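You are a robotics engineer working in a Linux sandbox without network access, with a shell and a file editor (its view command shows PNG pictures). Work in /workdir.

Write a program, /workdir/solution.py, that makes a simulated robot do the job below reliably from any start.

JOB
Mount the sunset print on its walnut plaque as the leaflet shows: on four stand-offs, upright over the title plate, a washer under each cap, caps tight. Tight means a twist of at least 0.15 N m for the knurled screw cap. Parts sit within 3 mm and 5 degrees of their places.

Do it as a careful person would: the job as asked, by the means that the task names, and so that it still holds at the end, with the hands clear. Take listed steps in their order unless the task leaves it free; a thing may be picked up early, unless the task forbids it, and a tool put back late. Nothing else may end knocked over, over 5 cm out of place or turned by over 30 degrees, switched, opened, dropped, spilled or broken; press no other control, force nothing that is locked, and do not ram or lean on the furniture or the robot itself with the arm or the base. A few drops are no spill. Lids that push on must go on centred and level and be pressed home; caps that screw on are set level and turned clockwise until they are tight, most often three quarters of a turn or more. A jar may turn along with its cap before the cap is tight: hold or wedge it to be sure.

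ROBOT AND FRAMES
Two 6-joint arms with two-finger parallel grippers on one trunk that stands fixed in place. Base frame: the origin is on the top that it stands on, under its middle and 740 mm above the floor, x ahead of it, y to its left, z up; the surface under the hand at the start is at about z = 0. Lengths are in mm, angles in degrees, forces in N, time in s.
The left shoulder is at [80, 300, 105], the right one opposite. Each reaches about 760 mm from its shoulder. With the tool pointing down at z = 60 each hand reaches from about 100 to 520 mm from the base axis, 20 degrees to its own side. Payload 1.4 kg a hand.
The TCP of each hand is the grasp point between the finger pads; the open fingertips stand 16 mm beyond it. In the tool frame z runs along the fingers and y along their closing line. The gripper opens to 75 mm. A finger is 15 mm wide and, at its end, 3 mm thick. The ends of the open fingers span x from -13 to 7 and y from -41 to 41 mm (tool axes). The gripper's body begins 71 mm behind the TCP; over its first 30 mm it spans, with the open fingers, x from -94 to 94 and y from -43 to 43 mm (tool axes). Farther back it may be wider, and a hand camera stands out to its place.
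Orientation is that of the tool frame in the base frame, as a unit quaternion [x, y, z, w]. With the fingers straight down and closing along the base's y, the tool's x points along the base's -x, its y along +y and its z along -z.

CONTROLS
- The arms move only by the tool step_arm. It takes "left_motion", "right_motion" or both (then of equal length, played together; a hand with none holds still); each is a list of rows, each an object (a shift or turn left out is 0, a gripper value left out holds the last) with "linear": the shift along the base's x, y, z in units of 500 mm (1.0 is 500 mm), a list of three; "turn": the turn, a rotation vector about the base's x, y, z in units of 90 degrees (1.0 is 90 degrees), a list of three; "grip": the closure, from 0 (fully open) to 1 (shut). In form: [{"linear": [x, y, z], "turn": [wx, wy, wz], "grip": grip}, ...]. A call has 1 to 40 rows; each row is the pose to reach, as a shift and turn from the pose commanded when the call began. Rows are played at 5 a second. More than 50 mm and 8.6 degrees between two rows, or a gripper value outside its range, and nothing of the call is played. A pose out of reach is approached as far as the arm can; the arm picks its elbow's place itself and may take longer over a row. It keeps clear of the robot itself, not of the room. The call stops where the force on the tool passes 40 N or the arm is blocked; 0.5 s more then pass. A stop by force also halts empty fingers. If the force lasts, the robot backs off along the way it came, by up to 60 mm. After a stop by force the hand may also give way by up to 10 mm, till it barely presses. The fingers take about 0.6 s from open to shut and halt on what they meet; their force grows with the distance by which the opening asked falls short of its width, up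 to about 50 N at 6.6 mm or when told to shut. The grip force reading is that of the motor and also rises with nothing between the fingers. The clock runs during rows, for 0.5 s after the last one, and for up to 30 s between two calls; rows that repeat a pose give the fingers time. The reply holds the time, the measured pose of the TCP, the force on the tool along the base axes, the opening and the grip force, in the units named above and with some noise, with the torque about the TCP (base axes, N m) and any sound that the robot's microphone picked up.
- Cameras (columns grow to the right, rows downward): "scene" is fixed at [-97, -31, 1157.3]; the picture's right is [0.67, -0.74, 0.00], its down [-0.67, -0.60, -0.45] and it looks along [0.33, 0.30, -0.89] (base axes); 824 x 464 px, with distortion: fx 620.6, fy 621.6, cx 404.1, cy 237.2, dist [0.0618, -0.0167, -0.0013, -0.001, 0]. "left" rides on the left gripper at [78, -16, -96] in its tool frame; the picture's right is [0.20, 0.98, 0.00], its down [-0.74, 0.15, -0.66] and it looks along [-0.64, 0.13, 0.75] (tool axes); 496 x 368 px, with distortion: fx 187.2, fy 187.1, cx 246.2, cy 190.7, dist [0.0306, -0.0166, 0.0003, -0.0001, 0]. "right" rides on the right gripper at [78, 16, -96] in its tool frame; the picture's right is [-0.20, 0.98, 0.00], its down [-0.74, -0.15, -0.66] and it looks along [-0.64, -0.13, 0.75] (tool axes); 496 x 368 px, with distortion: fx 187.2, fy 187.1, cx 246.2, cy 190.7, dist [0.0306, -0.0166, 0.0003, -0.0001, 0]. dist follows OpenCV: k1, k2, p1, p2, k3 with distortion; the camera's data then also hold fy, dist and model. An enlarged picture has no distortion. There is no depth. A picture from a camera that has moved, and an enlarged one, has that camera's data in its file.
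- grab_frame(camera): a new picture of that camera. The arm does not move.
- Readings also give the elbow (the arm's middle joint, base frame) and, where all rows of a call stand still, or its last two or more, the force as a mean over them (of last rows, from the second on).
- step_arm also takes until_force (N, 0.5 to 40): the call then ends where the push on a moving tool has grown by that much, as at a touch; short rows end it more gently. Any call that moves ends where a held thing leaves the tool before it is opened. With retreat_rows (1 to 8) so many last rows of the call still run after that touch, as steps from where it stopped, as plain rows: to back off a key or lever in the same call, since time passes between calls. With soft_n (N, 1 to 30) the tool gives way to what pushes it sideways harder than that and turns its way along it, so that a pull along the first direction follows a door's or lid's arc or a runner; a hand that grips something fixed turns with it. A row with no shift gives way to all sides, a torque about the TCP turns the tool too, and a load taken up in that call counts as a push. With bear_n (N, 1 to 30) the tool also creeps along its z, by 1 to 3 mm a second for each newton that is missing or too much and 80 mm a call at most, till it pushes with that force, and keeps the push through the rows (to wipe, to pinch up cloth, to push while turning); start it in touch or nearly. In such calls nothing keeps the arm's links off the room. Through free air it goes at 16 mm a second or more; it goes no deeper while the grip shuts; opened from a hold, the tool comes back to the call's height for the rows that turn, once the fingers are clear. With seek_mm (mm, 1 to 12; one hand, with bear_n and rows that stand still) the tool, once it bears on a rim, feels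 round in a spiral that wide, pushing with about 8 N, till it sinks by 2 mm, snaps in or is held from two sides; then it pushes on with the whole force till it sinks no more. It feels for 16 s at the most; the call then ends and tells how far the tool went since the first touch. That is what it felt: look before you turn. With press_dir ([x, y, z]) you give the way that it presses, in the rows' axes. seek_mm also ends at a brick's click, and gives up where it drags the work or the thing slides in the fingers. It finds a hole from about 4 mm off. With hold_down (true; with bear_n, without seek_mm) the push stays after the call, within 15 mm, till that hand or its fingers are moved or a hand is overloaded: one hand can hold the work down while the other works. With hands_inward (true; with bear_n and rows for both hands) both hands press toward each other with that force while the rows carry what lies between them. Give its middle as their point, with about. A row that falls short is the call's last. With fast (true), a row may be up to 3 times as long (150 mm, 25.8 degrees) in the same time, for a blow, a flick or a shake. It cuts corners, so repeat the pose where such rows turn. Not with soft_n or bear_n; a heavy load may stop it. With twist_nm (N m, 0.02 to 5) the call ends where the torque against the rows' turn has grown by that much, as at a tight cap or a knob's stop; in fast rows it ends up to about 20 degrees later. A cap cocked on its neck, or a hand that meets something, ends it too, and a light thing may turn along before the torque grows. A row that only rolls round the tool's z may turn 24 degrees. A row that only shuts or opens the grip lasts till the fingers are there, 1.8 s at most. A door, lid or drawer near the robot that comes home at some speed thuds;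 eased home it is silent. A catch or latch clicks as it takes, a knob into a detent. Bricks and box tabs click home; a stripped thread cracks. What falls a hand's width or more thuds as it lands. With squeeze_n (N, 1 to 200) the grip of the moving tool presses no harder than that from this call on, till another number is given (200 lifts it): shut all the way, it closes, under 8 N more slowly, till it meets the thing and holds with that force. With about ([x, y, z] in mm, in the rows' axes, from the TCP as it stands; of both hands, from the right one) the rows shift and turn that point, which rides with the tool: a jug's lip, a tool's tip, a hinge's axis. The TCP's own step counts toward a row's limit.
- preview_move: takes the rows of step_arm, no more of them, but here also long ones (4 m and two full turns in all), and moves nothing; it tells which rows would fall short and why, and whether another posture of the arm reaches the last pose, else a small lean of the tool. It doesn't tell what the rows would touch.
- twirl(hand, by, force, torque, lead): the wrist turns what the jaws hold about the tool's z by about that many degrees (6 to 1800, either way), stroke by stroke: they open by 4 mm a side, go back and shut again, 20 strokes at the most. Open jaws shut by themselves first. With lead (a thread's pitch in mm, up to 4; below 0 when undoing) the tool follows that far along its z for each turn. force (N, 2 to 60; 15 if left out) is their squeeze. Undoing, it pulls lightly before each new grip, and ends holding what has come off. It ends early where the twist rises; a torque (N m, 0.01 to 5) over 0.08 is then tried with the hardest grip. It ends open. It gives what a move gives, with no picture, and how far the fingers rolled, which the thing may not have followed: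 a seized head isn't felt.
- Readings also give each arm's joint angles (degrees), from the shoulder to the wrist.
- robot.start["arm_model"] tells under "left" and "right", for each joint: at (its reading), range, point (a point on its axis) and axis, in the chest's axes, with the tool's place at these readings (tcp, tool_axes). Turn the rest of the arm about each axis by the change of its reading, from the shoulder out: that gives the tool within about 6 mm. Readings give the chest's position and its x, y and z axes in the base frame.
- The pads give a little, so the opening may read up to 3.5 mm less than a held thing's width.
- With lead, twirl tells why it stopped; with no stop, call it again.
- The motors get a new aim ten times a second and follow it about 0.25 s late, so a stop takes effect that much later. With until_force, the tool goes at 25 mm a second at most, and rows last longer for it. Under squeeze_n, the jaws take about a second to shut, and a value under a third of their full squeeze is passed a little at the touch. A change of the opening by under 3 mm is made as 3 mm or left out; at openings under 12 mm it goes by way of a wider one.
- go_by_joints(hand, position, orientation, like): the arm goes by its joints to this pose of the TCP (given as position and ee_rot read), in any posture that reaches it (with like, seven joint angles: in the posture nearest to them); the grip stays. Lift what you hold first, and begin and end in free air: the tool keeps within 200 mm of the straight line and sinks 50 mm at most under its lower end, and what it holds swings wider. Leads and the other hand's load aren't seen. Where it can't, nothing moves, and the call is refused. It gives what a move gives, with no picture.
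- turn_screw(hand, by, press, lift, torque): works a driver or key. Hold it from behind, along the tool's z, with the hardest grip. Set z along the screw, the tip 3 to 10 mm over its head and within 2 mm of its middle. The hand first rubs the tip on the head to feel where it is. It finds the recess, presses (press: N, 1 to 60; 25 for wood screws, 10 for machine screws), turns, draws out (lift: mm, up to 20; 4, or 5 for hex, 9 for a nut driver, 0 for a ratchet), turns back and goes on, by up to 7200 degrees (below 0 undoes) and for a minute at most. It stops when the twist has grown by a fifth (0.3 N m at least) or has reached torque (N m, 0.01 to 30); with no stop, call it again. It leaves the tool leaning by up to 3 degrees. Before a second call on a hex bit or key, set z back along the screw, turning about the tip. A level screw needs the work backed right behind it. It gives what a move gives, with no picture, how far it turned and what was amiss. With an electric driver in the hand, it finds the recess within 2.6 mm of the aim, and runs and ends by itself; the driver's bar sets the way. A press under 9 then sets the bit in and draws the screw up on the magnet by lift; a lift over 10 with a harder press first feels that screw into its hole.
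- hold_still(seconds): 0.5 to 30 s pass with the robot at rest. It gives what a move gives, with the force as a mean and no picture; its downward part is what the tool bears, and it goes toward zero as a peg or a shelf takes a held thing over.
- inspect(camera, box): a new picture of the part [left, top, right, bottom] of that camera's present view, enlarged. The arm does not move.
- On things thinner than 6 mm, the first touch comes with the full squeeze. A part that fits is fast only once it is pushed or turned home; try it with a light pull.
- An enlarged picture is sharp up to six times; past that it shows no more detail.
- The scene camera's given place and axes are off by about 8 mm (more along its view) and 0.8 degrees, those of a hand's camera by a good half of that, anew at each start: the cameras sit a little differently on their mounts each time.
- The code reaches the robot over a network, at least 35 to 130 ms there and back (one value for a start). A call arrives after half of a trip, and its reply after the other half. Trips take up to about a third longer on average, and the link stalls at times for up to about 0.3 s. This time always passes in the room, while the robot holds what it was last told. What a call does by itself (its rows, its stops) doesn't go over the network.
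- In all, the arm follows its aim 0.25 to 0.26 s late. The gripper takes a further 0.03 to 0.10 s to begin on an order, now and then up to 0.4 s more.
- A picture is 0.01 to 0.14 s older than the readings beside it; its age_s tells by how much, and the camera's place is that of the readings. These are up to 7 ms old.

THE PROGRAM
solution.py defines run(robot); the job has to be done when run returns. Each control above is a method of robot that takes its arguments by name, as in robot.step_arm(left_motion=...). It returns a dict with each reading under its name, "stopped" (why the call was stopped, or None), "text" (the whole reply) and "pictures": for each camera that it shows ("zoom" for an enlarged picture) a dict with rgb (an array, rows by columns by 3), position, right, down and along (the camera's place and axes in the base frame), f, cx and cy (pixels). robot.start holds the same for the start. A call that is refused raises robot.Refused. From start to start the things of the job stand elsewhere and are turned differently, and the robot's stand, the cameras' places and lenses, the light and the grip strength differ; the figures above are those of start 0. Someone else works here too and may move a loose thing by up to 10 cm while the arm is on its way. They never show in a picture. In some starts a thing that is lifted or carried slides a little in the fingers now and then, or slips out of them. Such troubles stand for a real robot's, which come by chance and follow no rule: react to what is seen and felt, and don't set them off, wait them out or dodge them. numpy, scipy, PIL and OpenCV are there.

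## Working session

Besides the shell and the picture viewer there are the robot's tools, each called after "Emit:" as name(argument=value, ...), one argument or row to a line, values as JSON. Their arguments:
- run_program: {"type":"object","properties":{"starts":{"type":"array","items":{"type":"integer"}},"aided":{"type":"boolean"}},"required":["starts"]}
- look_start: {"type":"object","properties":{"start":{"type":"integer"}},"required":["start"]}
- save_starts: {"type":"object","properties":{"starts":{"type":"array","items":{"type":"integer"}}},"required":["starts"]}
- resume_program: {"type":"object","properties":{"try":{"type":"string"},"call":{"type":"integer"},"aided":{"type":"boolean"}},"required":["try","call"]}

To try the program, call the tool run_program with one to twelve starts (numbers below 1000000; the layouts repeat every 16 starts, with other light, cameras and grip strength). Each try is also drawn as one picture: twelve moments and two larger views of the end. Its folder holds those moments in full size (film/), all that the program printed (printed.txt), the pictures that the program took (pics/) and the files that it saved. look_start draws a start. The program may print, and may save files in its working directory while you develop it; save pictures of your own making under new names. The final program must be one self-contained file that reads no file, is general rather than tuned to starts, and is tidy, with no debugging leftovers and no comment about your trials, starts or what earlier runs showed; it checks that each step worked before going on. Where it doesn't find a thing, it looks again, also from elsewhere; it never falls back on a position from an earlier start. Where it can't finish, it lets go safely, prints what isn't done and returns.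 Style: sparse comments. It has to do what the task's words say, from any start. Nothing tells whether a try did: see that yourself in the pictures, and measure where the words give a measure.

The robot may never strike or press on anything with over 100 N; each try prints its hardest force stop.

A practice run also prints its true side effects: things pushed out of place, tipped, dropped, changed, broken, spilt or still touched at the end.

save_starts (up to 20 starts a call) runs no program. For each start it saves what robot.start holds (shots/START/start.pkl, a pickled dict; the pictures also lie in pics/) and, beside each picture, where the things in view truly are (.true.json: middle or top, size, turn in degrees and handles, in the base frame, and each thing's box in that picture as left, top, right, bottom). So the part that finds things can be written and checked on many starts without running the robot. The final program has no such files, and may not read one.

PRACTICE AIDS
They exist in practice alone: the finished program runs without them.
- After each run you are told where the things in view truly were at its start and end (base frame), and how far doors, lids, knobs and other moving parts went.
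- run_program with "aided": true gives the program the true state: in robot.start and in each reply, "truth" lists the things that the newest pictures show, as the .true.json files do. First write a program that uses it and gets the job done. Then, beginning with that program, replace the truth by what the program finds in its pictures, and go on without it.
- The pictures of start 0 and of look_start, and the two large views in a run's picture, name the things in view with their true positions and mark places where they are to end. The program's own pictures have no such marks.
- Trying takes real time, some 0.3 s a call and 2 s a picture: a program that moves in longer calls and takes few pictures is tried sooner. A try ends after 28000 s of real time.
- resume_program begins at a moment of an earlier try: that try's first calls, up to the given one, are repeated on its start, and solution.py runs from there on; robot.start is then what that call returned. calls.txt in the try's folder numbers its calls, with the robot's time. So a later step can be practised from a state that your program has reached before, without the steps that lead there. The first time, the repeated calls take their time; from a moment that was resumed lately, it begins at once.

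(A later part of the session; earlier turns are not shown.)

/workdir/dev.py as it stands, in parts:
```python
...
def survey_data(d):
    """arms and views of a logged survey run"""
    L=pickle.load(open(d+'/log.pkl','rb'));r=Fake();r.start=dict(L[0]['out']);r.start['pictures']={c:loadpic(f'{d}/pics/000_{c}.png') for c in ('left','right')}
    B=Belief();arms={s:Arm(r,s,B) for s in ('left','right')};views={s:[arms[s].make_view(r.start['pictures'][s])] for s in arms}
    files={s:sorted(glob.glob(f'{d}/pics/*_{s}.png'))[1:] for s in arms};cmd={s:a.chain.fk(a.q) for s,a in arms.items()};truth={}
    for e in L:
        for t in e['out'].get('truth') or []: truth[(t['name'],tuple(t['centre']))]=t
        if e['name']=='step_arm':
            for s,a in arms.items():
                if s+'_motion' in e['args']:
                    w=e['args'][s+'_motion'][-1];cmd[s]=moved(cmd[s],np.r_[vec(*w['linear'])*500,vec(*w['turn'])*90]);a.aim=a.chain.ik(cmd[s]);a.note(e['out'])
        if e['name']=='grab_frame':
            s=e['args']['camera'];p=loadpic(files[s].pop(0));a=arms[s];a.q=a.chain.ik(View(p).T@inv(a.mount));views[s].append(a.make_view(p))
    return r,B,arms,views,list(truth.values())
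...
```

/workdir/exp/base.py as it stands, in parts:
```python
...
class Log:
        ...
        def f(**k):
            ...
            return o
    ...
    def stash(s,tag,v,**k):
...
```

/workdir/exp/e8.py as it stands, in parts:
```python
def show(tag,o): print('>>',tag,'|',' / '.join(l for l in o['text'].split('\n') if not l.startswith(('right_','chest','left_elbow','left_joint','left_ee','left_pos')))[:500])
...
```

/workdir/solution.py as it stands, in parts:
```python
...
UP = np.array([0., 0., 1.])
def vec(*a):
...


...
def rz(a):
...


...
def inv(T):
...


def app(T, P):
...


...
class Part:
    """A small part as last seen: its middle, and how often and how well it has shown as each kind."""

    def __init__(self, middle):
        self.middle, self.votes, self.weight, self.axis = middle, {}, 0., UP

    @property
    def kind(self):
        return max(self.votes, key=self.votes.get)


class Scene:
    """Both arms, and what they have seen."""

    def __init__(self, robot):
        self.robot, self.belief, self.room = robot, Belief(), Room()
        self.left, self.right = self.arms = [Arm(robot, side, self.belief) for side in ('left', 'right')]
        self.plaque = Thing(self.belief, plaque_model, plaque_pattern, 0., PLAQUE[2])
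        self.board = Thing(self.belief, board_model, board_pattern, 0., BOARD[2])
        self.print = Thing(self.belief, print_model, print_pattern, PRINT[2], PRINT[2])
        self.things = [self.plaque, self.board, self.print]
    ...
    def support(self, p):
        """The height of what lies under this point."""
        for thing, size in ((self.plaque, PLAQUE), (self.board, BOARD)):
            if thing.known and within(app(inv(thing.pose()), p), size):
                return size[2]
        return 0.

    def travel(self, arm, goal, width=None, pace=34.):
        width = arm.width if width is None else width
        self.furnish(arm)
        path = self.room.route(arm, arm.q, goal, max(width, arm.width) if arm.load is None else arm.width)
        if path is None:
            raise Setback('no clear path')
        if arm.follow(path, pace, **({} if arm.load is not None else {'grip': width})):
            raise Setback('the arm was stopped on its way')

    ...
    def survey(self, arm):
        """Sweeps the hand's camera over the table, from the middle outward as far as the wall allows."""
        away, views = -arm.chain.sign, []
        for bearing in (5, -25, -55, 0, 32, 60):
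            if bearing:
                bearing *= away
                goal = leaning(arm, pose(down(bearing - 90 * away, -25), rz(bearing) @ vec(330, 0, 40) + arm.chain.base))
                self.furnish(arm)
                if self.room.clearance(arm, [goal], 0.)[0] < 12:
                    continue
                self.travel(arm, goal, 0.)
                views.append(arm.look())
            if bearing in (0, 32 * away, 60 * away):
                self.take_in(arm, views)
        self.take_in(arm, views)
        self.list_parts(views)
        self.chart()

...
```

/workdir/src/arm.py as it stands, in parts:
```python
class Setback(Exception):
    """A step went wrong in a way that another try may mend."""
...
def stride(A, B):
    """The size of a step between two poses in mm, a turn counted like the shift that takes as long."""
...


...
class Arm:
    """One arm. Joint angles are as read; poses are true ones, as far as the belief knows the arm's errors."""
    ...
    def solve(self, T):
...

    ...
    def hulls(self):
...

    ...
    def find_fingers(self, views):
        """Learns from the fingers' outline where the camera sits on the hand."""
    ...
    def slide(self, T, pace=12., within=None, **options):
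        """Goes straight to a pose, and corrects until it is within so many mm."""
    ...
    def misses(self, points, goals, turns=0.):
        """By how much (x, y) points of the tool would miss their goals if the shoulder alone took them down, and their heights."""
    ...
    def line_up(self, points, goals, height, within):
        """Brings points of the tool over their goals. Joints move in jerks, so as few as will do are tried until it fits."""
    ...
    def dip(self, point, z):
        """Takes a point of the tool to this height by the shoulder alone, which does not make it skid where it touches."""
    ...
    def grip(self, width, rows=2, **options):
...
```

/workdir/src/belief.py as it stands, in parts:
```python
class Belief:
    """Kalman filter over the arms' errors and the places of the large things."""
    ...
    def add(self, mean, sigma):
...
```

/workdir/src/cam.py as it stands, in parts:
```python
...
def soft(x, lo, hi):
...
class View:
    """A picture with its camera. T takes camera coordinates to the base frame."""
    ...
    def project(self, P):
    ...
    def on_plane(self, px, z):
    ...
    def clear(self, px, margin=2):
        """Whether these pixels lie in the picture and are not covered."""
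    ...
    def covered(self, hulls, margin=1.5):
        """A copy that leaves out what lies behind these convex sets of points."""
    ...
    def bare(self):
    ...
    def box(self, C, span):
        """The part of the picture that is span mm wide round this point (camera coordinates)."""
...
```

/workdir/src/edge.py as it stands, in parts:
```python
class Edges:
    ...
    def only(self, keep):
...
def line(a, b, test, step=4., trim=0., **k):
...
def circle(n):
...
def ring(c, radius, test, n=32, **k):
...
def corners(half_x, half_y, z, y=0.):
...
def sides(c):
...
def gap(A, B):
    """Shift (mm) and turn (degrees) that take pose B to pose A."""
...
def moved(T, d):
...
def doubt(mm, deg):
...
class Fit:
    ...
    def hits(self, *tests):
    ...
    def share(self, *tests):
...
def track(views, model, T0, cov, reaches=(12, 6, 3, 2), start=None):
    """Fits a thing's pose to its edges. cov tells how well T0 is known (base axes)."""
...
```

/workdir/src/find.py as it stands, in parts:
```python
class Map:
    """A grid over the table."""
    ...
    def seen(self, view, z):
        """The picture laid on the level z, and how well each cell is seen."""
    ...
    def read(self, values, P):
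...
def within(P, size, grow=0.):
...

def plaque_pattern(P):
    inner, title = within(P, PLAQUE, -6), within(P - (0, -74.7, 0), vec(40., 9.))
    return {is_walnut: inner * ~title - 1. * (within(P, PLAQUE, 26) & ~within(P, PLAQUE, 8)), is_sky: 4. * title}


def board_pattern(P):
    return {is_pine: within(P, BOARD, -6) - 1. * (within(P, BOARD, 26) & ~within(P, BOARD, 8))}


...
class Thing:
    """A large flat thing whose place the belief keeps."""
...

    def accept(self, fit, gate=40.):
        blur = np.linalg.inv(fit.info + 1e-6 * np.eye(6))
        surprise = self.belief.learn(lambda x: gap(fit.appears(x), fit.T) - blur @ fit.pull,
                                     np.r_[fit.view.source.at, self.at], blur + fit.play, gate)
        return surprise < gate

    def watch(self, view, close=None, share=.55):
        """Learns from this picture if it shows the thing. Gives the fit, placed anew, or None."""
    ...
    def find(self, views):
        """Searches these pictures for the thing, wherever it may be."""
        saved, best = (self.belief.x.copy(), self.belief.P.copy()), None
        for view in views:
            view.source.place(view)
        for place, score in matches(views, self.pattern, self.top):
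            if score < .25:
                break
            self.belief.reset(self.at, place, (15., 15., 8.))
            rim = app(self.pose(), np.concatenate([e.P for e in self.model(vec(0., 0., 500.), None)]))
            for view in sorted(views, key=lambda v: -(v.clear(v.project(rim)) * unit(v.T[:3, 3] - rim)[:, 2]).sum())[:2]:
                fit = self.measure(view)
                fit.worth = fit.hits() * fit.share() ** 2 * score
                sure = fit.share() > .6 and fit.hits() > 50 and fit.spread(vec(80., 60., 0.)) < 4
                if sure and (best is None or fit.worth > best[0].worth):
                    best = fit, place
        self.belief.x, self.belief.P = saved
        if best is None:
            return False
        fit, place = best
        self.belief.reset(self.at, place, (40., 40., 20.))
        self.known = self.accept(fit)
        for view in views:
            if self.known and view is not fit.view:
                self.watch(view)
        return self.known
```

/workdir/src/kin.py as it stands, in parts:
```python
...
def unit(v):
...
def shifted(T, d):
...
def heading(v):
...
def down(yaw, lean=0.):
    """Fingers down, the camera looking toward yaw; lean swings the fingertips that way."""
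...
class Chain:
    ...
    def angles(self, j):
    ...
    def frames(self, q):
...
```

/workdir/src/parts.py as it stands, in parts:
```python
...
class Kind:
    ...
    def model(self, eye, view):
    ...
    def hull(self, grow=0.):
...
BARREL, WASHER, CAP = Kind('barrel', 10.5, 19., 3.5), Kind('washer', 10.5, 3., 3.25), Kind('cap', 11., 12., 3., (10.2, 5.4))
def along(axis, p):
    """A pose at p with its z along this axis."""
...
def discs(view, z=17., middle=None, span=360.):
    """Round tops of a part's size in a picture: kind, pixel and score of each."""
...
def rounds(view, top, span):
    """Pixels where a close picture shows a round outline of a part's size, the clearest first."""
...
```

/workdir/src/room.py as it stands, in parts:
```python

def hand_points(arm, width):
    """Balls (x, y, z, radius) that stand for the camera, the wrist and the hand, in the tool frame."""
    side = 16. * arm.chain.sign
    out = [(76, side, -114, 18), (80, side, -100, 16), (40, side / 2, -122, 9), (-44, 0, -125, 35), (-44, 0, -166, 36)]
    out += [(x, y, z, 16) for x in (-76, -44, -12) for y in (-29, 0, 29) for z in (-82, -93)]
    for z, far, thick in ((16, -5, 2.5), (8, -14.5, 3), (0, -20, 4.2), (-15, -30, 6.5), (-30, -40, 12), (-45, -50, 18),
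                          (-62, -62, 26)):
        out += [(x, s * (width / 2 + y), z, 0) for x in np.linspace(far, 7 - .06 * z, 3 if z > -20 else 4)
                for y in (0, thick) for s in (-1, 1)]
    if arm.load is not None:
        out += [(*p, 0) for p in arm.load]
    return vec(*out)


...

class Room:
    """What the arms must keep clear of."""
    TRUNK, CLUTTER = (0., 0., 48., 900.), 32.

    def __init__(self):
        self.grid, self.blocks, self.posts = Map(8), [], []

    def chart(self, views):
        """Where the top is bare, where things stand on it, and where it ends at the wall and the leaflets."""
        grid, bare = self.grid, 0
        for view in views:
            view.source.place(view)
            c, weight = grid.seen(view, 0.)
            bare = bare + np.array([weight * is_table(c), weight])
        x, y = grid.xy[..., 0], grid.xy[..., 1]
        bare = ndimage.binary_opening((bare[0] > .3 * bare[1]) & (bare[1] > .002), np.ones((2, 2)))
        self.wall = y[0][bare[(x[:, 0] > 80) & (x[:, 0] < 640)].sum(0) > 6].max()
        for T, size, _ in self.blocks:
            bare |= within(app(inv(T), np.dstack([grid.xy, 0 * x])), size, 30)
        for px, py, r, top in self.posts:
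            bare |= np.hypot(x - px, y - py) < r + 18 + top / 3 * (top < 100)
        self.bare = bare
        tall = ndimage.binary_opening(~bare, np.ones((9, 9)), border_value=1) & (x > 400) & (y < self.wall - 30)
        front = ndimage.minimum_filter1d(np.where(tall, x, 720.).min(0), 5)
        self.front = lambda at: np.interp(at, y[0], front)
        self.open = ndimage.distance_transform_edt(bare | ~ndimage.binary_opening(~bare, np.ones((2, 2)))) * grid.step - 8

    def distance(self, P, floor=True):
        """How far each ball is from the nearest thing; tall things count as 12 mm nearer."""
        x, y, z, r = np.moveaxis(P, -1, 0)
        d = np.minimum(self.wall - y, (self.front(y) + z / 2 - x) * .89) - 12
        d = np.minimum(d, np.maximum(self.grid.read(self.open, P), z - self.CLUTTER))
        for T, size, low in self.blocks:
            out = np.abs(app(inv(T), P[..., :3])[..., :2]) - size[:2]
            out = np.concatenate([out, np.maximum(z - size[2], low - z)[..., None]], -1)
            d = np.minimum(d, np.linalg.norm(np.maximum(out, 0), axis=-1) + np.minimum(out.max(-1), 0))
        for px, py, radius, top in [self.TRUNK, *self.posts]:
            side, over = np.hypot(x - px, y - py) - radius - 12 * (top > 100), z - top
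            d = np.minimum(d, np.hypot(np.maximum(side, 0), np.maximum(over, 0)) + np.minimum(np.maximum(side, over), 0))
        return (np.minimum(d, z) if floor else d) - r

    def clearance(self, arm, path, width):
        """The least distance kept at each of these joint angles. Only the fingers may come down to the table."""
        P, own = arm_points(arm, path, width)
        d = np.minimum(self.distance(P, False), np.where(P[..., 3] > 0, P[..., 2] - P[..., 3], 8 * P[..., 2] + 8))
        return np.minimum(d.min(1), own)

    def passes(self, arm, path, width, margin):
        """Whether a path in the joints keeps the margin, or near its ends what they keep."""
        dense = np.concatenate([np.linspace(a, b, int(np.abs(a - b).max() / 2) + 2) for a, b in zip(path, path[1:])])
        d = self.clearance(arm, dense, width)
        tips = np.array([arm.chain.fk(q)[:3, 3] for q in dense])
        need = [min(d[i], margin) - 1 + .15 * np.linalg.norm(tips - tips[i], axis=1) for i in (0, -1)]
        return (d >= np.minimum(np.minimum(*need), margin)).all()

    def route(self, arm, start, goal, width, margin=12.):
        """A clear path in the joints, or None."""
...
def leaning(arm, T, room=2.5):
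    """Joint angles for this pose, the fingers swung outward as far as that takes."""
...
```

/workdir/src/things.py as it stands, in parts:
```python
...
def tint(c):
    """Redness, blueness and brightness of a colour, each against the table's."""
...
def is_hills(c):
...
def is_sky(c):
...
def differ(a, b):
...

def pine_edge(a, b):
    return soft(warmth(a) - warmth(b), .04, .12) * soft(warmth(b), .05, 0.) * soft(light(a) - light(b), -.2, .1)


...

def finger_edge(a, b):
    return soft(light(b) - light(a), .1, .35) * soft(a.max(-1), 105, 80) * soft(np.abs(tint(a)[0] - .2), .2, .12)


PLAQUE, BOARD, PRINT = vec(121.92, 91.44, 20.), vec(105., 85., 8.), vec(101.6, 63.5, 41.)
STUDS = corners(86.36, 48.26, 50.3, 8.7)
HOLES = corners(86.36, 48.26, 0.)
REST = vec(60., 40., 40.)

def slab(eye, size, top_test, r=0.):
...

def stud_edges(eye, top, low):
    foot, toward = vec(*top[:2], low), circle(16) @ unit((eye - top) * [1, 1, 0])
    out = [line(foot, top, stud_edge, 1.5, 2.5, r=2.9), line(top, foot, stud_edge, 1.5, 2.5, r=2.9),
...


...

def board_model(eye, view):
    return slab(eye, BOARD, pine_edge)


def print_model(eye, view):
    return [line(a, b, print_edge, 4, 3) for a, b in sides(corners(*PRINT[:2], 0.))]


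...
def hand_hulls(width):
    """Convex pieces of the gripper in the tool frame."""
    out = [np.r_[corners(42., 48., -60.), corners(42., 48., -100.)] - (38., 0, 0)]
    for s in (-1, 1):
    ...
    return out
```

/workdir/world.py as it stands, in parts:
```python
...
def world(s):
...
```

```bash
cd /workdir; cat > ed.py <<'E'
def sub(path, a, b, n=1):
    s=open(path).read()
    assert a in s, (path, a)
    open(path,'w').write(s.replace(a,b) if n==0 else s.replace(a,b,n))
def cut(path, a, b, new):
    s=open(path).read(); i=s.index(a); j=len(s) if b is None else s.index(b,i)
    open(path,'w').write(s[:i]+new+s[j:])
E
python3 - <<'E'
from ed import *
# things
cut('src/things.py','def stud_edges','def board_model','''def stud_edges(eye, top, low, test):
    foot, toward = vec(*top[:2], low), circle(16) @ unit((eye - top) * [1, 1, 0])
    out = [line(foot, top, test, 1.5, 2., r=2.9), line(top, foot, test, 1.5, 2., r=2.9),
           ring(top, 2.1, test, 16).only(toward < -.7)]
    return out + [ring(foot, 2.9, test, 16).only(toward > .3)] * int(low == PLAQUE[2])


def plaque_model(eye, view, stack, mounted):
    """stack: the height up to which each stud is hidden. mounted: the print's pose on the plaque, or None."""
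    out = slab(eye, PLAQUE, walnut_edge, 3.) + [line(a, b, title_edge, 3, 2) for a, b in sides(corners(40., 9., 20.3, -74.7))]
    if mounted is not None:
        out = [e.only(~within(e.P + (eye - e.P) * (SEAT[2] - e.P[:, 2:]) / (eye[2] - e.P[:, 2:]) - SEAT, PRINT, 3)) for e in out]
        out += [line(a, b, print_edge, 5, 3, sigma=.5) for a, b in sides(app(mounted, corners(*PRINT[:2], 0.)))]
    test = stud_edge if mounted is None else proud_edge
    return out + [e for top, low in zip(STUDS, stack) if low < 45 for e in stud_edges(eye, top, low, test)]


''')
sub('src/things.py','def pine_edge','''def proud_edge(a, b):
    return differ(a, b) * soft(np.linalg.norm(np.subtract(tint(a)[:2], np.reshape((.2, .12), (2, 1, 1))), axis=0), .35, .2)


def pine_edge''')
sub('src/things.py','def finger_edge','''def bore_edge(a, b):
    return differ(a, b) * np.maximum(is_hills(b), is_sky(b))


def finger_edge''')
sub('src/things.py','''    return [line(a, b, print_edge, 4, 3) for a, b in sides(corners(*PRINT[:2], 0.))]
''','''    rim = [line(a, b, print_edge, 4, 3) for a, b in sides(corners(*PRINT[:2], 0.))]
    return rim + [ring(c, 4., bore_edge, 12, sigma=.5) for c in HOLES
                  if view and view.f[0] * (eye - c)[2] > .9 * (eye - c) @ (eye - c)]
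''')
sub('src/things.py',"REST = vec(60., 40., 40.)","REST, SEAT = vec(60., 40., 40.), vec(0., 8.7, 40.)")
sub('src/things.py',"np.r_[corners(42., 48., -60.), corners(42., 48., -100.)] - (38., 0, 0)","np.r_[corners(49., 46., -64.), corners(49., 46., -100.)] - (45., 0, 0)")
cut('src/find.py','def plaque_pattern','def board_pattern','''def plaque_pattern(P, mounted):
    inner, title = within(P, PLAQUE, -6), within(P - (0, -74.7, 0), vec(40., 9.))
    sheet = within(P - SEAT, PRINT, 4) & mounted
    return {is_walnut: inner * ~title * ~sheet - 1. * (within(P, PLAQUE, 26) & ~within(P, PLAQUE, 8)),
            is_sky: 4. * title + sheet * (P[..., 1] > 20), is_hills: 1. * sheet * (P[..., 1] < 0)}


''')
sub('src/find.py','''    def accept(self''','''    def shown(self, view):
        """How many points of its edges this picture should show, those seen aslant counting less."""
        rim = app(self.pose(), np.concatenate([e.P for e in self.model(app(inv(self.pose()), view.T[:3, 3]), None)]))
        return (view.clear(view.project(rim)) * unit(view.T[:3, 3] - rim)[:, 2]).sum()

    def accept(self''')
cut('src/find.py',"            rim = app(self.pose(), np.concatenate([e.P for e in self.model(vec(0., 0., 500.), None)]))\n","                fit = self.measure(view)\n                fit.worth","            for view in sorted(views, key=self.shown, reverse=True)[:2]:\n")

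# room
cut('src/room.py','def hand_points','class Room','''@functools.cache
def hand_points(sign, width):
    """Balls (x, y, z, radius) that stand for the camera, the wrist and the hand, in the tool frame."""
    side = 16. * sign
    out = [(76, side, -114, 18), (80, side, -100, 16), (-44, 0, -125, 35), (-44, 0, -166, 36)]
    out += [(x, side * (x + 20) / 100, -122, 9) for x in (5, 25, 45)]
    out += [(x, y, z, 14) for x in (-79, -56, -33, -10) for y in (-31, 0, 31) for z in (-80, -92)]
    for z, far, thick in ((16, -5, 2.5), (8, -14.5, 3), (0, -20, 4.2), (-15, -30, 6.5), (-30, -40, 12), (-45, -50, 18),
                          (-62, -62, 26)):
        out += [(x, s * (width / 2 + y), z, 0) for x in np.linspace(far, 7 - .06 * z, 3 if z > -20 else 5)
                for y in (0, thick) for s in (-1, 1)]
    return vec(*out)


@functools.cache
def hand_faces(width):
    return [ConvexHull(hull).equations for hull in hand_hulls(width)]


def arm_points(arm, path, width, hold=None):
    """For each of these joint angles: balls on the hand and forearm, how far the hand is from its own arm, the tool's pose."""
    hand, errors = hand_points(arm.chain.sign, round(width)), arm.belief.x[arm.at]
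    if hold:
        hand = np.r_[hand, np.pad(hold.points(), ((0, 0), (0, 1)))]
    F = np.array([arm.chain.frames(q + errors[3:9]) for q in path])
    F[..., :3, 3] += errors[:3]
    P = hand[:, :3] @ F[:, 6, :3, :3].transpose(0, 2, 1) + F[:, 6, None, :3, 3]
    base, shoulder, elbow, wrist = np.moveaxis(F[:, :4, None, :3, 3], 1, 0)

    def off(P, a, b):
        s = np.clip(((P - a) * (b - a)).sum(-1) / ((b - a) ** 2).sum(-1), 0, 1)
        return np.linalg.norm(P - a - s[..., None] * (b - a), axis=-1)

    own = np.minimum(off(P, shoulder, elbow) - 47, off(P, base - 105 * UP, base - 30 * UP) - 45) - hand[:, 3]
    own = np.minimum(own.min(1), off(P[:, :2], wrist, elbow + 60 * F[:, 2, None, :3, 2]).min(1) - 52)
    P = np.concatenate([P, wrist + (elbow - wrist) * np.linspace(0, .75, 4)[:, None]], 1)
    return np.dstack([P, np.broadcast_to(np.r_[hand[:, 3], 44, 38, 38, 38], P.shape[:2])]), own, F[:, 6]


def arm_hulls(arm):
    """Convex sets of points round the links, the hand and the camera."""
    errors, tool = arm.belief.x[arm.at], arm.tool()
    joints = [F[:3, 3] + errors[:3] for F in arm.chain.frames(arm.q + errors[3:9])]
    wrist, lens = app(tool, (-44., 0., -120.)), (tool @ arm.lens())[:3, 3]
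    links = [(joints[0] - 80 * UP, joints[1], 48), (*joints[1:3], 48), (*joints[2:4], 46), (joints[3], joints[4], 42),
             (joints[4], wrist, 36), (wrist, lens, 12), (lens, lens, 24)]
    ball = unit(vec(*(d for d in itertools.product((-1, 0, 1), repeat=3) if any(d))))
    return arm.hulls() + [np.r_[a + r * ball, b + r * ball] for a, b, r in links]


''')
sub('src/room.py',"self.grid, self.blocks, self.posts = Map(8), [], []","self.grid, self.blocks, self.posts, self.explained = Map(8), [], [], False")
cut('src/room.py',"        for T, size, _ in self.blocks:\n            bare |=","        tall =",'''        for T, size, _ in self.blocks:
            self.explained |= within(app(inv(T), np.dstack([grid.xy, 0 * x])), size, 30)
        for px, py, r, top in self.posts:
            self.explained |= np.hypot(x - px, y - py) < r + 18 + top / 3 * (top < 100)
        bare |= self.explained
''')
sub('src/room.py','def distance(self, P, floor=True):','def distance(self, P):')
sub('src/room.py','return (np.minimum(d, z) if floor else d) - r','return d - r')
cut('src/room.py','    def clearance','        dense =','''    def clearance(self, arm, path, width, hold=None):
        """The least distance kept at each of these joint angles. Only the fingers may come down to the table."""
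        P, own, tools = arm_points(arm, path, width, hold)
        d = np.minimum(self.distance(P), np.where(P[..., 3] > 0, P[..., 2] - P[..., 3], 8 * P[..., 2] + 8))
        d = np.minimum(d.min(1), own)
        pins = vec(*((x, y, top - low) for x, y, r, top in self.posts if r < 5 for low in (2, 9, 16)))
        if len(pins):
            pins = (pins - tools[:, None, :3, 3]) @ tools[:, :3, :3]
            for faces in hand_faces(round(width)) + ([ConvexHull(hold.points()).equations] if hold else []):
                d = np.minimum(d, (pins @ faces[:, :3].T + faces[:, 3]).max(2).min(1) - 3)
        return d

    def passes(self, arm, path, width, margin):
        """Whether a path in the joints keeps the margin, or near its ends what they keep."""
''')
sub('src/room.py','d = self.clearance(arm, dense, width)','d = self.clearance(arm, dense, width, arm.hold)')
sub('src/room.py','return (d >= np.minimum(np.minimum(*need), margin)).all()','return d[-1] > 0 and (d >= np.minimum(np.minimum(*need), margin)).all()')
E
cat > src/scene.py <<'E'


class Overhead:
    """The fixed camera."""
    PLAY = np.r_[[.05] * 3, [.003] * 3]

    def __init__(self, robot, belief, arms):
        self.robot, self.belief, self.arms = robot, belief, arms
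        self.at = belief.add(np.zeros(6), np.r_[[9.] * 3, [.8] * 3])
        self.given = View(robot.start['pictures']['scene'])

    def camera(self, view=None, x=None):
        return moved(self.given.T, (self.belief.x if x is None else x)[self.at])

    def place(self, view):
        view.T = self.camera()

    def picture(self, name, **args):
        pic, = getattr(self.robot, name)(camera='scene', **args)['pictures'].values()
        view = View(pic, self.given.gain)
        view.source = self
        self.place(view)
        return view.covered([hull for arm in self.arms for hull in arm_hulls(arm)])

    def look(self):
        return self.picture('grab_frame')

    def zoom(self, point, span):
        return self.picture('inspect', box=self.given.box(app(inv(self.camera()), point), span))


class Part:
    """A small part as last seen: its middle, and how often and how well it has shown as each kind."""

    def __init__(self, middle):
        self.middle, self.votes, self.weight, self.axis, self.snags = middle, {}, 0., UP, 0

    @property
    def kind(self):
        return max(self.votes, key=self.votes.get)

    def post(self):
        leans = abs(self.axis[2]) < .97
        return *self.middle[:2], 11. + 3 * leans, self.middle[2] + max(self.kind.height / 2, 11 * leans)


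class Scene:
    """Both arms, and what they have seen."""

    def __init__(self, robot):
        self.robot, self.belief, self.room = robot, Belief(), Room()
        self.left, self.right = self.arms = [Arm(robot, side, self.belief) for side in ('left', 'right')]
        self.overhead = Overhead(robot, self.belief, self.arms)
        self.plaque = Thing(self.belief, self.plaque_model, self.plaque_pattern, 0., PLAQUE[2])
        self.board = Thing(self.belief, board_model, board_pattern, 0., BOARD[2])
        self.print = Thing(self.belief, print_model, print_pattern, PRINT[2], PRINT[2])
        self.things = [self.plaque, self.board, self.print]
        self.stack, self.mounted, self.rest = [PLAQUE[2]] * 4, None, None
        self.parts, self.views, self.parked = [], {arm: [arm.wide] for arm in self.arms}, set()
        self.chart()

    def plaque_model(self, eye, view):
        return plaque_model(eye, view, self.stack, self.mounted)

    def plaque_pattern(self, P):
        return plaque_pattern(P, self.mounted is not None)

    def other(self, arm):
        return self.right if arm is self.left else self.left

    def holder(self):
        return next((arm for arm in self.arms if arm.hold), None)

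    def stud(self, k):
        return app(self.plaque.pose(), STUDS[k])

    def pins(self):
        return app(self.board.pose(), [(x, y, 0.) for x in (-78, -26, 26, 78) for y in (-58, 58)])

    def stacks(self):
        """The posts that the parts on the studs make."""
        return [(*self.stud(k)[:2], 11., z) for k, z in enumerate(self.stack) if z > PLAQUE[2]]

    def furnish(self, arm=None, spare=None, idle=True):
        """Tells the room what stands in it, but for what stands at the spare place."""
        blocks, posts = [], [(*a.chain.base[:2], 50., 450.) for a in self.arms if a is not arm]
        if self.plaque.known:
            blocks.append((self.plaque.pose(), PLAQUE, -1.))
            posts += [(*self.stud(k)[:2], 3., STUDS[k, 2]) for k in range(4)] + self.stacks()
        if self.mounted is not None:
            blocks.append((self.plaque.pose() @ self.mounted, PRINT - UP, -1.))
        if self.board.known:
            blocks.append((self.board.pose(), BOARD, -1.))
            posts += [(*p[:2], 3., 21.) for p in self.pins()]
        if self.rest is not None:
            blocks.append((self.rest, REST + (3., 3., 0.), -1.))
        if self.print.known and self.print in self.things:
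            blocks.append((self.print.pose(), PRINT, -1.))
        posts += [part.post() for part in self.parts]
        if arm is not None and idle:
            other = self.other(arm)
            posts += [(*p[:2], p[3], 450.) for p in arm_points(other, [other.q], other.width)[0][0] if p[3] > 15]
        self.room.blocks = blocks
        self.room.posts = [p for p in posts if spare is None or math.dist(p[:2], spare[:2]) > 5]

    def chart(self):
        self.furnish()
        self.room.chart([view for views in self.views.values() for view in views])

    def support(self, p):
        """The height of what lies under this point."""
        self.furnish()
        return max([size[2] for T, size, _ in self.room.blocks if within(app(inv(T), p), size)], default=0.)

    def travel(self, arm, goal, width=None, spare=None):
        width = arm.width if width is None else width
        self.furnish(arm, spare)
        path = self.room.route(arm, arm.q, goal, max(width, arm.width))
        if path is None:
            raise Setback('no clear path')
        self.parked.discard(arm)
        arm.follow(path, **({} if arm.hold else {'grip': width}))

    def park(self, arm):
        """Folds the arm away to its own side."""
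        away = -arm.chain.sign
        for bearing in (75., 50., 25., 0.) * (arm not in self.parked):
            goal = vec(bearing * away, -6., 106., 76., 0., 60. * away)
            self.furnish(arm)
            if self.room.clearance(arm, [goal], arm.width, arm.hold)[0] > 20 * (bearing > 0):
                self.travel(arm, goal)
                self.parked.add(arm)
                break

    def survey(self, arm, bearings=(5, -25, -55, 0, 32, 60), reach=330):
        """Sweeps the hand's camera over the table, from the middle outward as far as the wall allows."""
        away, views = -arm.chain.sign, []
        for bearing in bearings:
            if bearing:
                bearing *= away
                goal = leaning(arm, pose(down(bearing - 90 * away, -25), rz(bearing) @ vec(reach, 0, 40) + arm.chain.base))
                self.furnish(arm)
                if goal is None or self.room.clearance(arm, [goal], 0.)[0] < 12:
                    continue
                self.travel(arm, goal, 0.)
                views.append(arm.look())
            if bearing * away >= 0 and len(views) > 1:
                self.take_in(arm, views)
        self.take_in(arm, views)
        self.list_parts(views)
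        self.chart()

    def take_in(self, arm, views):
        fresh = [view for view in views if view not in self.views[arm]]
        if len(self.views[arm]) == 1:
            arm.find_fingers(self.views[arm] + views)
        self.views[arm] += fresh
        for thing in self.things:
            if thing.known:
                for view in sorted(fresh, key=thing.shown, reverse=True):
                    self.follow(thing, view)
            elif fresh:
                thing.find(views)
        self.chart()

    def follow(self, thing, view, close=None):
        """Learns from a picture where a thing lies, also if it has been moved. Gives the fit or None."""
        view.source.place(view)
        fit = thing.watch(view, close)
        if fit is None and thing.shown(view) > 45:
            before = thing.pose()  #D
            if thing.find([view]):
                print('  found anew', thing.top, gap(thing.pose(), before))  #D
                return thing.watch(view, close)
        return fit

    def list_parts(self, views):
        """Adds the loose parts that these pictures show."""
        for view in views:
            view.source.place(view)
            view = view.covered([np.r_[r * circle(8) + (x, y, PLAQUE[2]), r * circle(8) + (x, y, z)]
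                                 for x, y, r, z in self.stacks()])
            for kind, px, score, weight, _ in discs(view):
                top = view.on_plane(px, 17.)
                middle = view.on_plane(px, self.ground(kind, top) + kind.height) - UP * kind.height / 2
                on_base = any(within(middle - arm.chain.base, vec(45., 105.)) for arm in self.arms)
                if score < .7 or on_base or middle[0] > self.room.front(middle[1]) + 10:
                    continue
                part = next((p for p in self.parts if np.linalg.norm((p.middle - middle)[:2]) < 15), None)
                if part is None:
                    self.parts.append(part := Part(middle))
                part.votes[kind] = part.votes.get(kind, 0.) + score ** 4 * math.sqrt(weight)
                if weight * score > part.weight:
                    part.middle, part.weight = middle, weight * score
        self.parts = [part for part in self.parts if max(part.votes.values()) > .2]

    def ground(self, kind, p):
        """The height at which a part would rest here."""
        pinned = kind is WASHER and self.board.known and np.linalg.norm((self.pins() - p)[:, :2], axis=1).min() < 9
        return 17. if pinned else self.support(p)
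E
cat > src/hands.py <<'E'


PAD, TIPS, OPEN, LEAN = vec(-1., 0., 11.), vec((5., 0., 16.), (-5., 0., 16.), (-14.6, 0., 8.)), 40., 33.


class Hold:
    """A round part in the fingers: its middle in the tool frame, and the lean of the tool that sets it upright."""

    def __init__(self, kind, T):
        axis = T[:3, 2] * (-1 if kind is not CAP and T[2, 2] > 0 else 1)
        self.kind, self.middle, self.lean = kind, T[:3, 3], math.degrees(math.atan2(-axis[0], -axis[2]))
        self.taken, self.snags = self.pose(), 0

    def pose(self):
        return pose(down(0, self.lean).T, self.middle)

    def points(self):
        return app(self.pose(), self.kind.hull())

    def foot(self):
        return app(self.pose(), (0., 0., -self.kind.height / 2))

    def tool(self, foot, yaw, lean=None):
        """The tool's pose that puts the part's foot here."""
        R = down(yaw, self.lean if lean is None else lean)
        return pose(R, foot - R @ self.foot())

    def measure(self, arm, view):
        """Finds in a picture how the part sits in the fingers."""
        arm.place(view)
        view = view.bare().covered(arm.hulls(), .2)
        view.T = arm.lens()
        for loose in (1., 3.):
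            fit = track([view], self.kind.model, self.taken, doubt(vec(2.5, 1., 1.) * loose, vec(.5, .7 * loose ** 2, .5)),
                        (14 * loose, 14, 7, 3, 2), self.pose())
            if fit.share() > .6:
                now = Hold(self.kind, fit.T)
                self.middle, self.lean = now.middle, now.lean
                break
        print(f'    held {fit.share():.2f}', self.middle, self.middle - self.taken[:3, 3], f'{self.lean:.1f}')  #D


def grasps(part, ground):
    """Tool poses that would hold a part by its flanks, each with a cost."""
    upright, flat = abs(part.axis[2]) > .985, part.kind is WASHER
    tilt = math.degrees(math.acos(np.clip(part.axis[2], -1, 1)))
    for k, yaw in enumerate(np.arange(0., 360., 15.) if upright else heading(part.axis) + vec(0., 180.)):
        match = [] if upright or tilt > LEAN + 4 else [tilt if k else -tilt]
        for lean in [0., 12., -12., 22., -22., LEAN, -LEAN] + match:
            R = down(yaw, lean)
            p = part.middle + part.axis * (part.axis[2] > .5) * (not flat) - R @ PAD
            lift = max(0., ground + (.2 if flat else 2.5) - (TIPS @ R.T + p)[:, 2].min())
            for extra in (0., 3.)[:2 - flat]:
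                yield (lean / 24) ** 2 + ((lift + extra) / 3.5) ** 2, pose(R, p + UP * (lift + extra))


class Hardware:
    """Brings the small parts of one kind to the studs."""

    def __init__(self, scene, kind):
        self.scene, self.kind, self.studs = scene, kind, [0, 1, 2, 3]

    def step(self):
        """Does what comes next. Gives the stud if a part has been put on one."""
        arm = self.scene.holder()
        if arm is None:
            return self.pick()
        _, k, yaw = self.seating(arm, arm.hold)
        if k is None or arm.hold.snags > 2:
            return self.set_down(arm)
        arm.hold.snags += 1
        self.seat(arm, k, yaw)
        self.studs.remove(k)
        return k

    def strain(self, arm, tools, width, least=1.):
        """A cost for coming near to joint limits and things in these poses; infinite if they can't be taken."""
        path = [arm.solve(T) for T in tools]
        room = min(map(arm.chain.room, path))
        if room < 3 or (clear := self.scene.room.clearance(arm, path, width).min()) < least:
            return np.inf
        return (max(0., 9 - room) / 5) ** 2 + (max(0., 7 - clear) / 4) ** 2

    def seating(self, arm, hold):
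        """The cheapest way to put a part that is held like this on a stud: cost, stud and yaw."""
        scene, best = self.scene, (np.inf, None, None)
        for k in self.studs * (abs(hold.lean) < LEAN + 4):
            top = scene.stud(k)
            scene.furnish(arm, top, idle=False)
            for yaw in range(0, 360, 15):
                tools = [hold.tool(vec(*top[:2], z), yaw) for z in (self.drop(hold, k), top[2] + 18)]
                if (q := arm.solve(tools[0])) is not None:
                    cost = .4 - .4 * math.cos(math.radians(yaw - heading(scene.plaque.pose()[:3, 3] - top)))
                    cost += (hold.lean / 24) ** 2 + abs(abs(q[5]) - 65) / 90
                    if cost < best[0]:
                        best = min(best, (cost + self.strain(arm, tools, OPEN), k, yaw), key=lambda b: b[0])
        return best

    def drop(self, hold, k):
        """The height of the part's foot at which it is let go."""
        tips = ((TIPS - hold.foot()) @ down(0, hold.lean).T)[:, 2].min()
        under = SEAT[2] if self.kind is not BARREL else PLAQUE[2]
        return 46.5 if self.kind is CAP else max(self.scene.stack[k] + 3.5, under + 2. - tips)

    def plan(self, parts, arms):
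        """The cheapest grasp of one of these parts, counting what must follow: cost, arm, part and tool pose."""
        scene, best, seats = self.scene, (np.inf, None, None, None), {}
        for part, arm in itertools.product(parts, arms):
            for cost, T in sorted(grasps(part, scene.support(part.middle)), key=lambda g: g[0]):
                q = arm.solve(T)
                if arm.chain.room(q) < 3 or (cost := cost + np.abs(q - arm.q).max() / 150 + 3 * part.snags) > best[0]:
                    continue
                hold = Hold(self.kind, inv(T) @ along(part.axis, part.middle))
                if (key := (arm, round(hold.lean / 3))) not in seats:
                    seats[key] = min(self.seating(arm, hold)[0], 7. + max(0., abs(hold.lean) - LEAN) / 8)
                if (cost := cost + seats[key]) < best[0]:
                    scene.furnish(arm, part.middle, idle=False)
                    cost += self.strain(arm, [shifted(T, h * UP) for h in (0, 12, 25)], OPEN)
                    best = min(best, (cost, arm, part, T), key=lambda b: b[0])
        return best

    def above(self, arm, T):
        """Joint angles from which to look at a grasp before making it."""
        goal = leaning(arm, shifted(T, 45 * UP))
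        if goal is None:
            raise Setback('a part is out of reach')
        return goal

    def pick(self):
        scene = self.scene
        parts = [part for part in scene.parts if part.kind is self.kind and part.votes[self.kind] > .45]
        cost, arm, part, T = self.plan(parts, scene.arms)
        if part is None:
            return scene.search()
        print('pick', self.kind.name, arm.side, part.middle, f'{cost:.1f} of {len(parts)}')  #D
        part.snags += 1
        scene.park(scene.other(arm))
        for _ in range(3):
            scene.travel(arm, self.above(arm, T), OPEN)
            self.examine(arm, part)
            before, T = T, self.plan([part], [arm])[3]
            if T is None:
                raise Setback('a part cannot be grasped')
            if stride(T, before) < 30:
                break
        arm.slide(shifted(T, 22 * UP), within=2.5)
        arm.slide(T, within=1.5)
        arm.grip(0., 6, squeeze_n=20)
        print(f'  shut {arm.width:.1f}', gap(arm.tool(), T), arm.force)  #D
        if abs(arm.width + 1 - 2 * self.kind.radius) > 2.5:
            arm.grip(OPEN)
            raise Setback('the fingers missed the ' + self.kind.name)
        held = inv(arm.tool()) @ along(part.axis, part.middle)
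        arm.hold = Hold(self.kind, shifted(held, (0., -held[1, 3], 0.)))
        scene.parts.remove(part)
        arm.slide(shifted(arm.tool(), 18 * UP))
        arm.follow([self.above(arm, T)], 20.)

    def examine(self, arm, part):
        """Takes a close look at where and how a part lies."""
        scene, kind = self.scene, self.kind
        wide = arm.look()
        for thing in scene.things:
            scene.follow(thing, wide)
        close, best = arm.zoom(part.middle, 75), None
        top, ground = part.middle + UP * kind.height / 2, scene.ground(kind, part.middle)
        for px in rounds(close, top, 34)[:2] + [close.project(top)]:
            fit = examine(close, px, ground, [WASHER] if kind is WASHER else [BARREL, CAP])[0]
            best = fit if best is None or fit.worth > best.worth else best
            if best.worth > .8:
                break
        print(f'  seen {best.kind.name} {best.worth:.2f}', best.T[:3, 3] - part.middle, best.T[:3, 2])  #D
        arm.robot.stash('examine', close, T=best.T, kind=best.kind.name)  #D
        if best.worth < .62:
            scene.parts.remove(part)
            scene.list_parts([wide])
            raise Setback(f'the {kind.name} is not where it was')
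        part.middle, part.axis, part.weight = best.T[:3, 3], best.T[:3, 2], 9.
        part.votes = {best.kind: 9.}
        if best.kind is not CAP and part.axis[2] < 0:
            part.axis = -part.axis
        scene.list_parts([wide])
        if best.kind is not kind:
            raise Setback('a part is of another kind')

    def spots(self, arm):
        """Free places on the table, those handiest for the arm at the plaque first."""
        scene = self.scene
        scene.furnish()
        middle = scene.plaque.pose()[:3, 3]
        near = min(scene.arms, key=lambda a: np.linalg.norm(a.chain.base - middle))
        P = Map(16, (90, 560), (-500, 800)).xy.reshape(-1, 2)
        free = scene.room.distance(np.pad(P, ((0, 0), (0, 2))) + (0, 0, 2, 0))
        cost = sum((np.maximum(np.abs(np.linalg.norm(P - a.chain.base[:2], axis=1) - 300) - 110, 0) / 40) ** 2 for a in (near, arm))
        cost += np.linalg.norm(P - arm.tool()[:2, 3], axis=1) / 300 + np.maximum(70 - free, 0) / 10
        return P[np.argsort(cost + 99 * (free < 30))[:60:3]]

    def set_down(self, arm):
        """Stands the held part on the table as upright as can be, to take it again in a better way."""
        scene, hold, best = self.scene, arm.hold, (np.inf, None, None)
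        for n, spot in enumerate(self.spots(arm)):
            scene.furnish(arm, idle=False)
            for yaw, lean in itertools.product(range(0, 360, 30), {np.clip(hold.lean, -m, m) for m in (22., LEAN, 42.)}):
                R = down(yaw, lean)
                low = min((hold.points() @ R.T)[:, 2].min() - 1., (TIPS @ R.T)[:, 2].min() - 1.5)
                T = pose(R, vec(*(spot - (R @ hold.middle)[:2]), -low))
                if (cost := n / 6 + ((hold.lean - lean) / 14) ** 2) < best[0]:
                    cost += self.strain(arm, [T, shifted(T, 30 * UP)], OPEN)
                    best = min(best, (cost, T, hold.lean - lean), key=lambda b: b[0])
        _, T, tilt = best
        if T is None:
            raise Setback('there is no room to set a part down')
        print('set down', app(T, hold.middle), tilt)  #D
        scene.travel(arm, self.above(arm, T))
        arm.slide(shifted(T, 12 * UP), within=2.)
        arm.slide(T, within=1.5)
        part = Part(app(arm.tool(), hold.middle))
        part.middle[2], part.votes = self.kind.height / 2, {self.kind: 9.}
        self.let_go(arm)
        scene.parts.append(part)

    def let_go(self, arm):
        arm.hold = None
        arm.grip(OPEN, 3)
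        T = arm.tool()
        arm.slide(shifted(T, 20 * UP))
        arm.follow([self.above(arm, T)], 20.)

    def sight(self, arm, k):
        """Looks at the stud and the held part. Gives the stud's top."""
        scene = self.scene
        before = scene.stud(k)
        wide, close = arm.look(), arm.zoom(before - 6 * UP, 90)
        fit = scene.follow(scene.plaque, wide, close)
        arm.robot.stash('sight', close, H=arm.hold.pose(), kind=self.kind.name, k=k, stack=list(scene.stack), mounted=scene.mounted, plaque=fit and fit.T)  #D
        if fit is None:
            scene.find_plaque()
        if fit is None or np.linalg.norm(scene.stud(k) - before) > 8:
            raise Setback('the plaque is not where it was')
        arm.hold.measure(arm, close)
        top = app(fit.T, STUDS[k])
        print(f'    plaque {fit.share():.2f} {fit.hits()}', top - before, 'miss', arm.misses(arm.hold.foot(), top)[..., :] if 0 else arm.misses(arm.hold.foot()[None], top)[0])  #D
        return top

    def seat(self, arm, k, yaw):
        scene, hold = self.scene, arm.hold
        print('seat', k, yaw, f'{hold.lean:.1f}')  #D
        scene.travel(arm, arm.solve(hold.tool(scene.stud(k) + 18 * UP, yaw)))
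        top = self.sight(arm, k)
        for trial in (0., 0., 1.2, -1.2):
            arm.slide(hold.tool(top + 5 * UP, yaw), within=2.)
            for _ in range(3):
                arm.line_up(hold.foot()[None], top + rz(yaw) @ vec(trial, 0, 0), 4.5, .45)
                top = self.sight(arm, k)
                if np.linalg.norm(arm.misses(hold.foot()[None], top + rz(yaw) @ vec(trial, 0, 0))[0, :2]) < .6:
                    break
            arm.dip(hold.foot(), top[2] - 6.5)
            depth = top[2] - app(arm.tool(), hold.foot())[2]
            print(f'  dip {depth:.1f}', arm.aim - arm.q, arm.force)  #D
            if depth > (2.2 if self.kind is CAP else 3.5):
                break
            arm.dip(hold.foot(), top[2] + 5.)
        else:
            raise Setback(f'the {self.kind.name} does not go on the stud')
        if top[2] - depth > self.drop(hold, k) + 2:
            arm.slide(hold.tool(vec(*top[:2], self.drop(hold, k)), yaw), 6.)
        if self.kind is not CAP:
            self.let_go(arm)
            self.check(arm, k)
            scene.stack[k] += self.kind.height

    def check(self, arm, k):
        scene = self.scene
        T = pose(p=vec(*scene.stud(k)[:2], scene.stack[k] + self.kind.height / 2))
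        close = arm.zoom(T[:3, 3], 75)
        fit = track([close], self.kind.model, T, doubt((1.5, 1.5, .7), 1.), (14, 7, 3, 2))
        arm.robot.stash('check', close, T=fit.T, kind=self.kind.name)  #D
        print(f'  check {fit.share():.2f}', gap(fit.T, T))  #D
E
python3 - <<'E'
from ed import *
sub('/workdir/src/hands.py',"arm.misses(arm.hold.foot(), top)[..., :] if 0 else ","")
E
cat > t.py <<'E'
os_=__import__('os');os_.environ['MORE']='hands'
exec(open('dev.py').read());exec(open('world.py').read())
for s in map(int,sys.argv[1:]):
    S=world(s);S.rest=shifted(S.print.pose(),-41*UP);t=time.time()
    for a in S.arms:a.q=vec(-75.*a.chain.sign,-6.,106.,76.,0.,-60.*a.chain.sign)
    out=[]
    for kind in (BARREL,WASHER,CAP):
        H=Hardware(S,kind)
        if kind is WASHER: S.mounted=pose(p=SEAT);S.stack=[40.]*4;S.things.remove(S.print)
        for n in range(4):
            parts=[p for p in S.parts if p.kind is kind]
            if not parts: out.append('none');break
            c,arm,part,T=H.plan(parts,S.arms)
            if part is None: out.append('X'+str([p.middle.tolist() for p in parts]));break
            hold=Hold(kind,inv(T)@along(part.axis,part.middle));c2,k,yaw=H.seating(arm,hold);S.parts.remove(part)
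            out.append(f'{kind.name[0]}{arm.side[0].upper()}{c:.1f}/{hold.lean:.0f}'+('' if k is not None else '!'));H.studs.remove(H.studs[0] if k is None else k)
    print(s,' '.join(out),f'{time.time()-t:.0f}s')
print(S.room.clearance(S.left,[S.left.q],40.),S.left.tool()[:3,3],S.left.chain.lo,S.left.chain.hi)
E
(python3 t.py 0 1 2 3 4 5 6 7 > /tmp/a.txt 2>&1 &  python3 t.py 8 9 10 11 12 13 14 15 > /tmp/b.txt 2>&1; wait); cat /tmp/a.txt /tmp/b.txt
```

```text
0 bL0.6/0 bL0.8/0 bL0.9/0 bL1.4/-12 wL2.3/0 wL2.4/0 wL2.5/0 wL2.8/0 cL0.3/0 cL0.5/0 cL0.9/0 cL1.3/0 3s
1 bL0.6/0 bL0.8/0 bL1.0/0 bL1.1/0 wL2.3/0 wL2.4/0 wL2.7/0 wL2.7/0 cL0.5/0 cL0.7/0 cL1.2/0 cL2.2/0 3s
2 bL0.7/0 bR0.7/0 bR0.9/0 bL1.8/-12 wR2.3/0 wR2.5/0 wL2.7/0 wL3.4/-12 cL1.1/0 cR1.1/0 cR1.4/12 cL4.3/-22 4s
3 bL0.3/0 bL0.3/0 bL0.7/0 bL1.0/0 wL2.0/0 wL2.3/0 none cL0.6/0 cL0.7/0 cL0.9/0 cL2.1/0 2s
4 bR0.3/0 bR0.7/0 bR1.1/0 bL1.6/-12 wR2.0/0 wR2.3/0 wR2.5/0 wR2.9/0 cR0.5/0 cR1.0/0 cR1.4/0 cR2.3/12 3s
5 bL0.6/0 bL0.8/0 bL0.9/0 bL1.2/0 wL2.2/0 wL2.5/0 wL2.6/0 wL2.8/0 cL0.7/0 cL1.0/0 cL1.1/0 cL1.4/0 2s
6 bL0.5/0 bL0.9/0 bL0.9/0 none wL2.1/0 wL2.4/0 wL2.5/0 wL3.0/0 cL0.7/0 cL1.0/0 cL1.9/0 cL3.0/-22 3s
7 bL0.8/0 bL1.2/0 bL2.2/-12 bR5.2/33 wL2.5/0 wL2.8/0 wL2.9/0 wL3.7/-12 cL0.8/0 cL3.6/-22 cR5.3/-33 cR6.0/33 3s
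[-44.67] [ 85.   540.52 142.74] [-173.  -88.    2.  -88.  -88. -118.] [148. 118. 175.  88.  88. 118.]
8 bL0.5/0 bL0.7/0 bL0.8/0 bL1.2/0 wL2.3/0 wL2.5/0 wL2.5/0 wL2.9/0 cL0.4/0 cL0.9/0 cL1.2/0 cL1.8/-12 3s
9 bL0.5/0 bL0.7/0 bL1.1/0 bL1.3/0 wL2.3/0 wL2.4/0 wL2.6/0 wL2.7/0 cL0.6/0 cL0.8/0 cL1.2/0 cL3.3/0 3s
10 bL0.3/0 bL0.8/0 bL1.5/12 bL2.5/-22 wL2.3/0 wL2.4/0 wL2.5/0 wL2.7/0 cL0.6/0 cL0.7/0 cL1.0/0 cL1.3/0 5s
11 bL0.4/0 bL0.9/0 bL1.3/-12 bL2.4/-12 wL2.4/0 wL2.4/0 wL2.5/0 wL2.8/0 cL0.9/0 cL1.0/0 cL2.0/0 cL3.3/12 4s
12 bL0.5/0 bL0.7/0 bL0.9/0 bL1.2/0 wL2.4/0 wL2.5/0 wL2.6/0 wL2.9/0 cL0.7/0 cL1.8/-12 cL1.9/-12 cL2.3/0 3s
13 bL0.8/0 bR0.9/0 bL1.2/0 bR2.5/22 wR2.4/0 wL2.6/0 wR2.7/0 wL3.4/-12 cR0.7/0 cL0.9/0 cR1.3/0 cR6.3/22 4s
14 bL0.4/0 bL0.7/0 bL0.9/0 bL1.6/0 wL2.1/0 wL2.3/0 wL2.5/0 wL2.9/0 cL0.5/0 cL0.8/0 cL1.0/0 cL2.9/-22 2s
15 bR0.8/0 bR1.3/12 bL1.4/-12 bL1.7/12 wR2.4/0 wL2.6/0 wR2.7/0 wL3.5/-12 cR0.6/0 cR1.2/0 cL2.1/-12 cR3.1/-22 3s
[-44.67] [ 85.   540.52 142.74] [-173.  -88.    2.  -88.  -88. -118.] [148. 118. 175.  88.  88. 118.]
```

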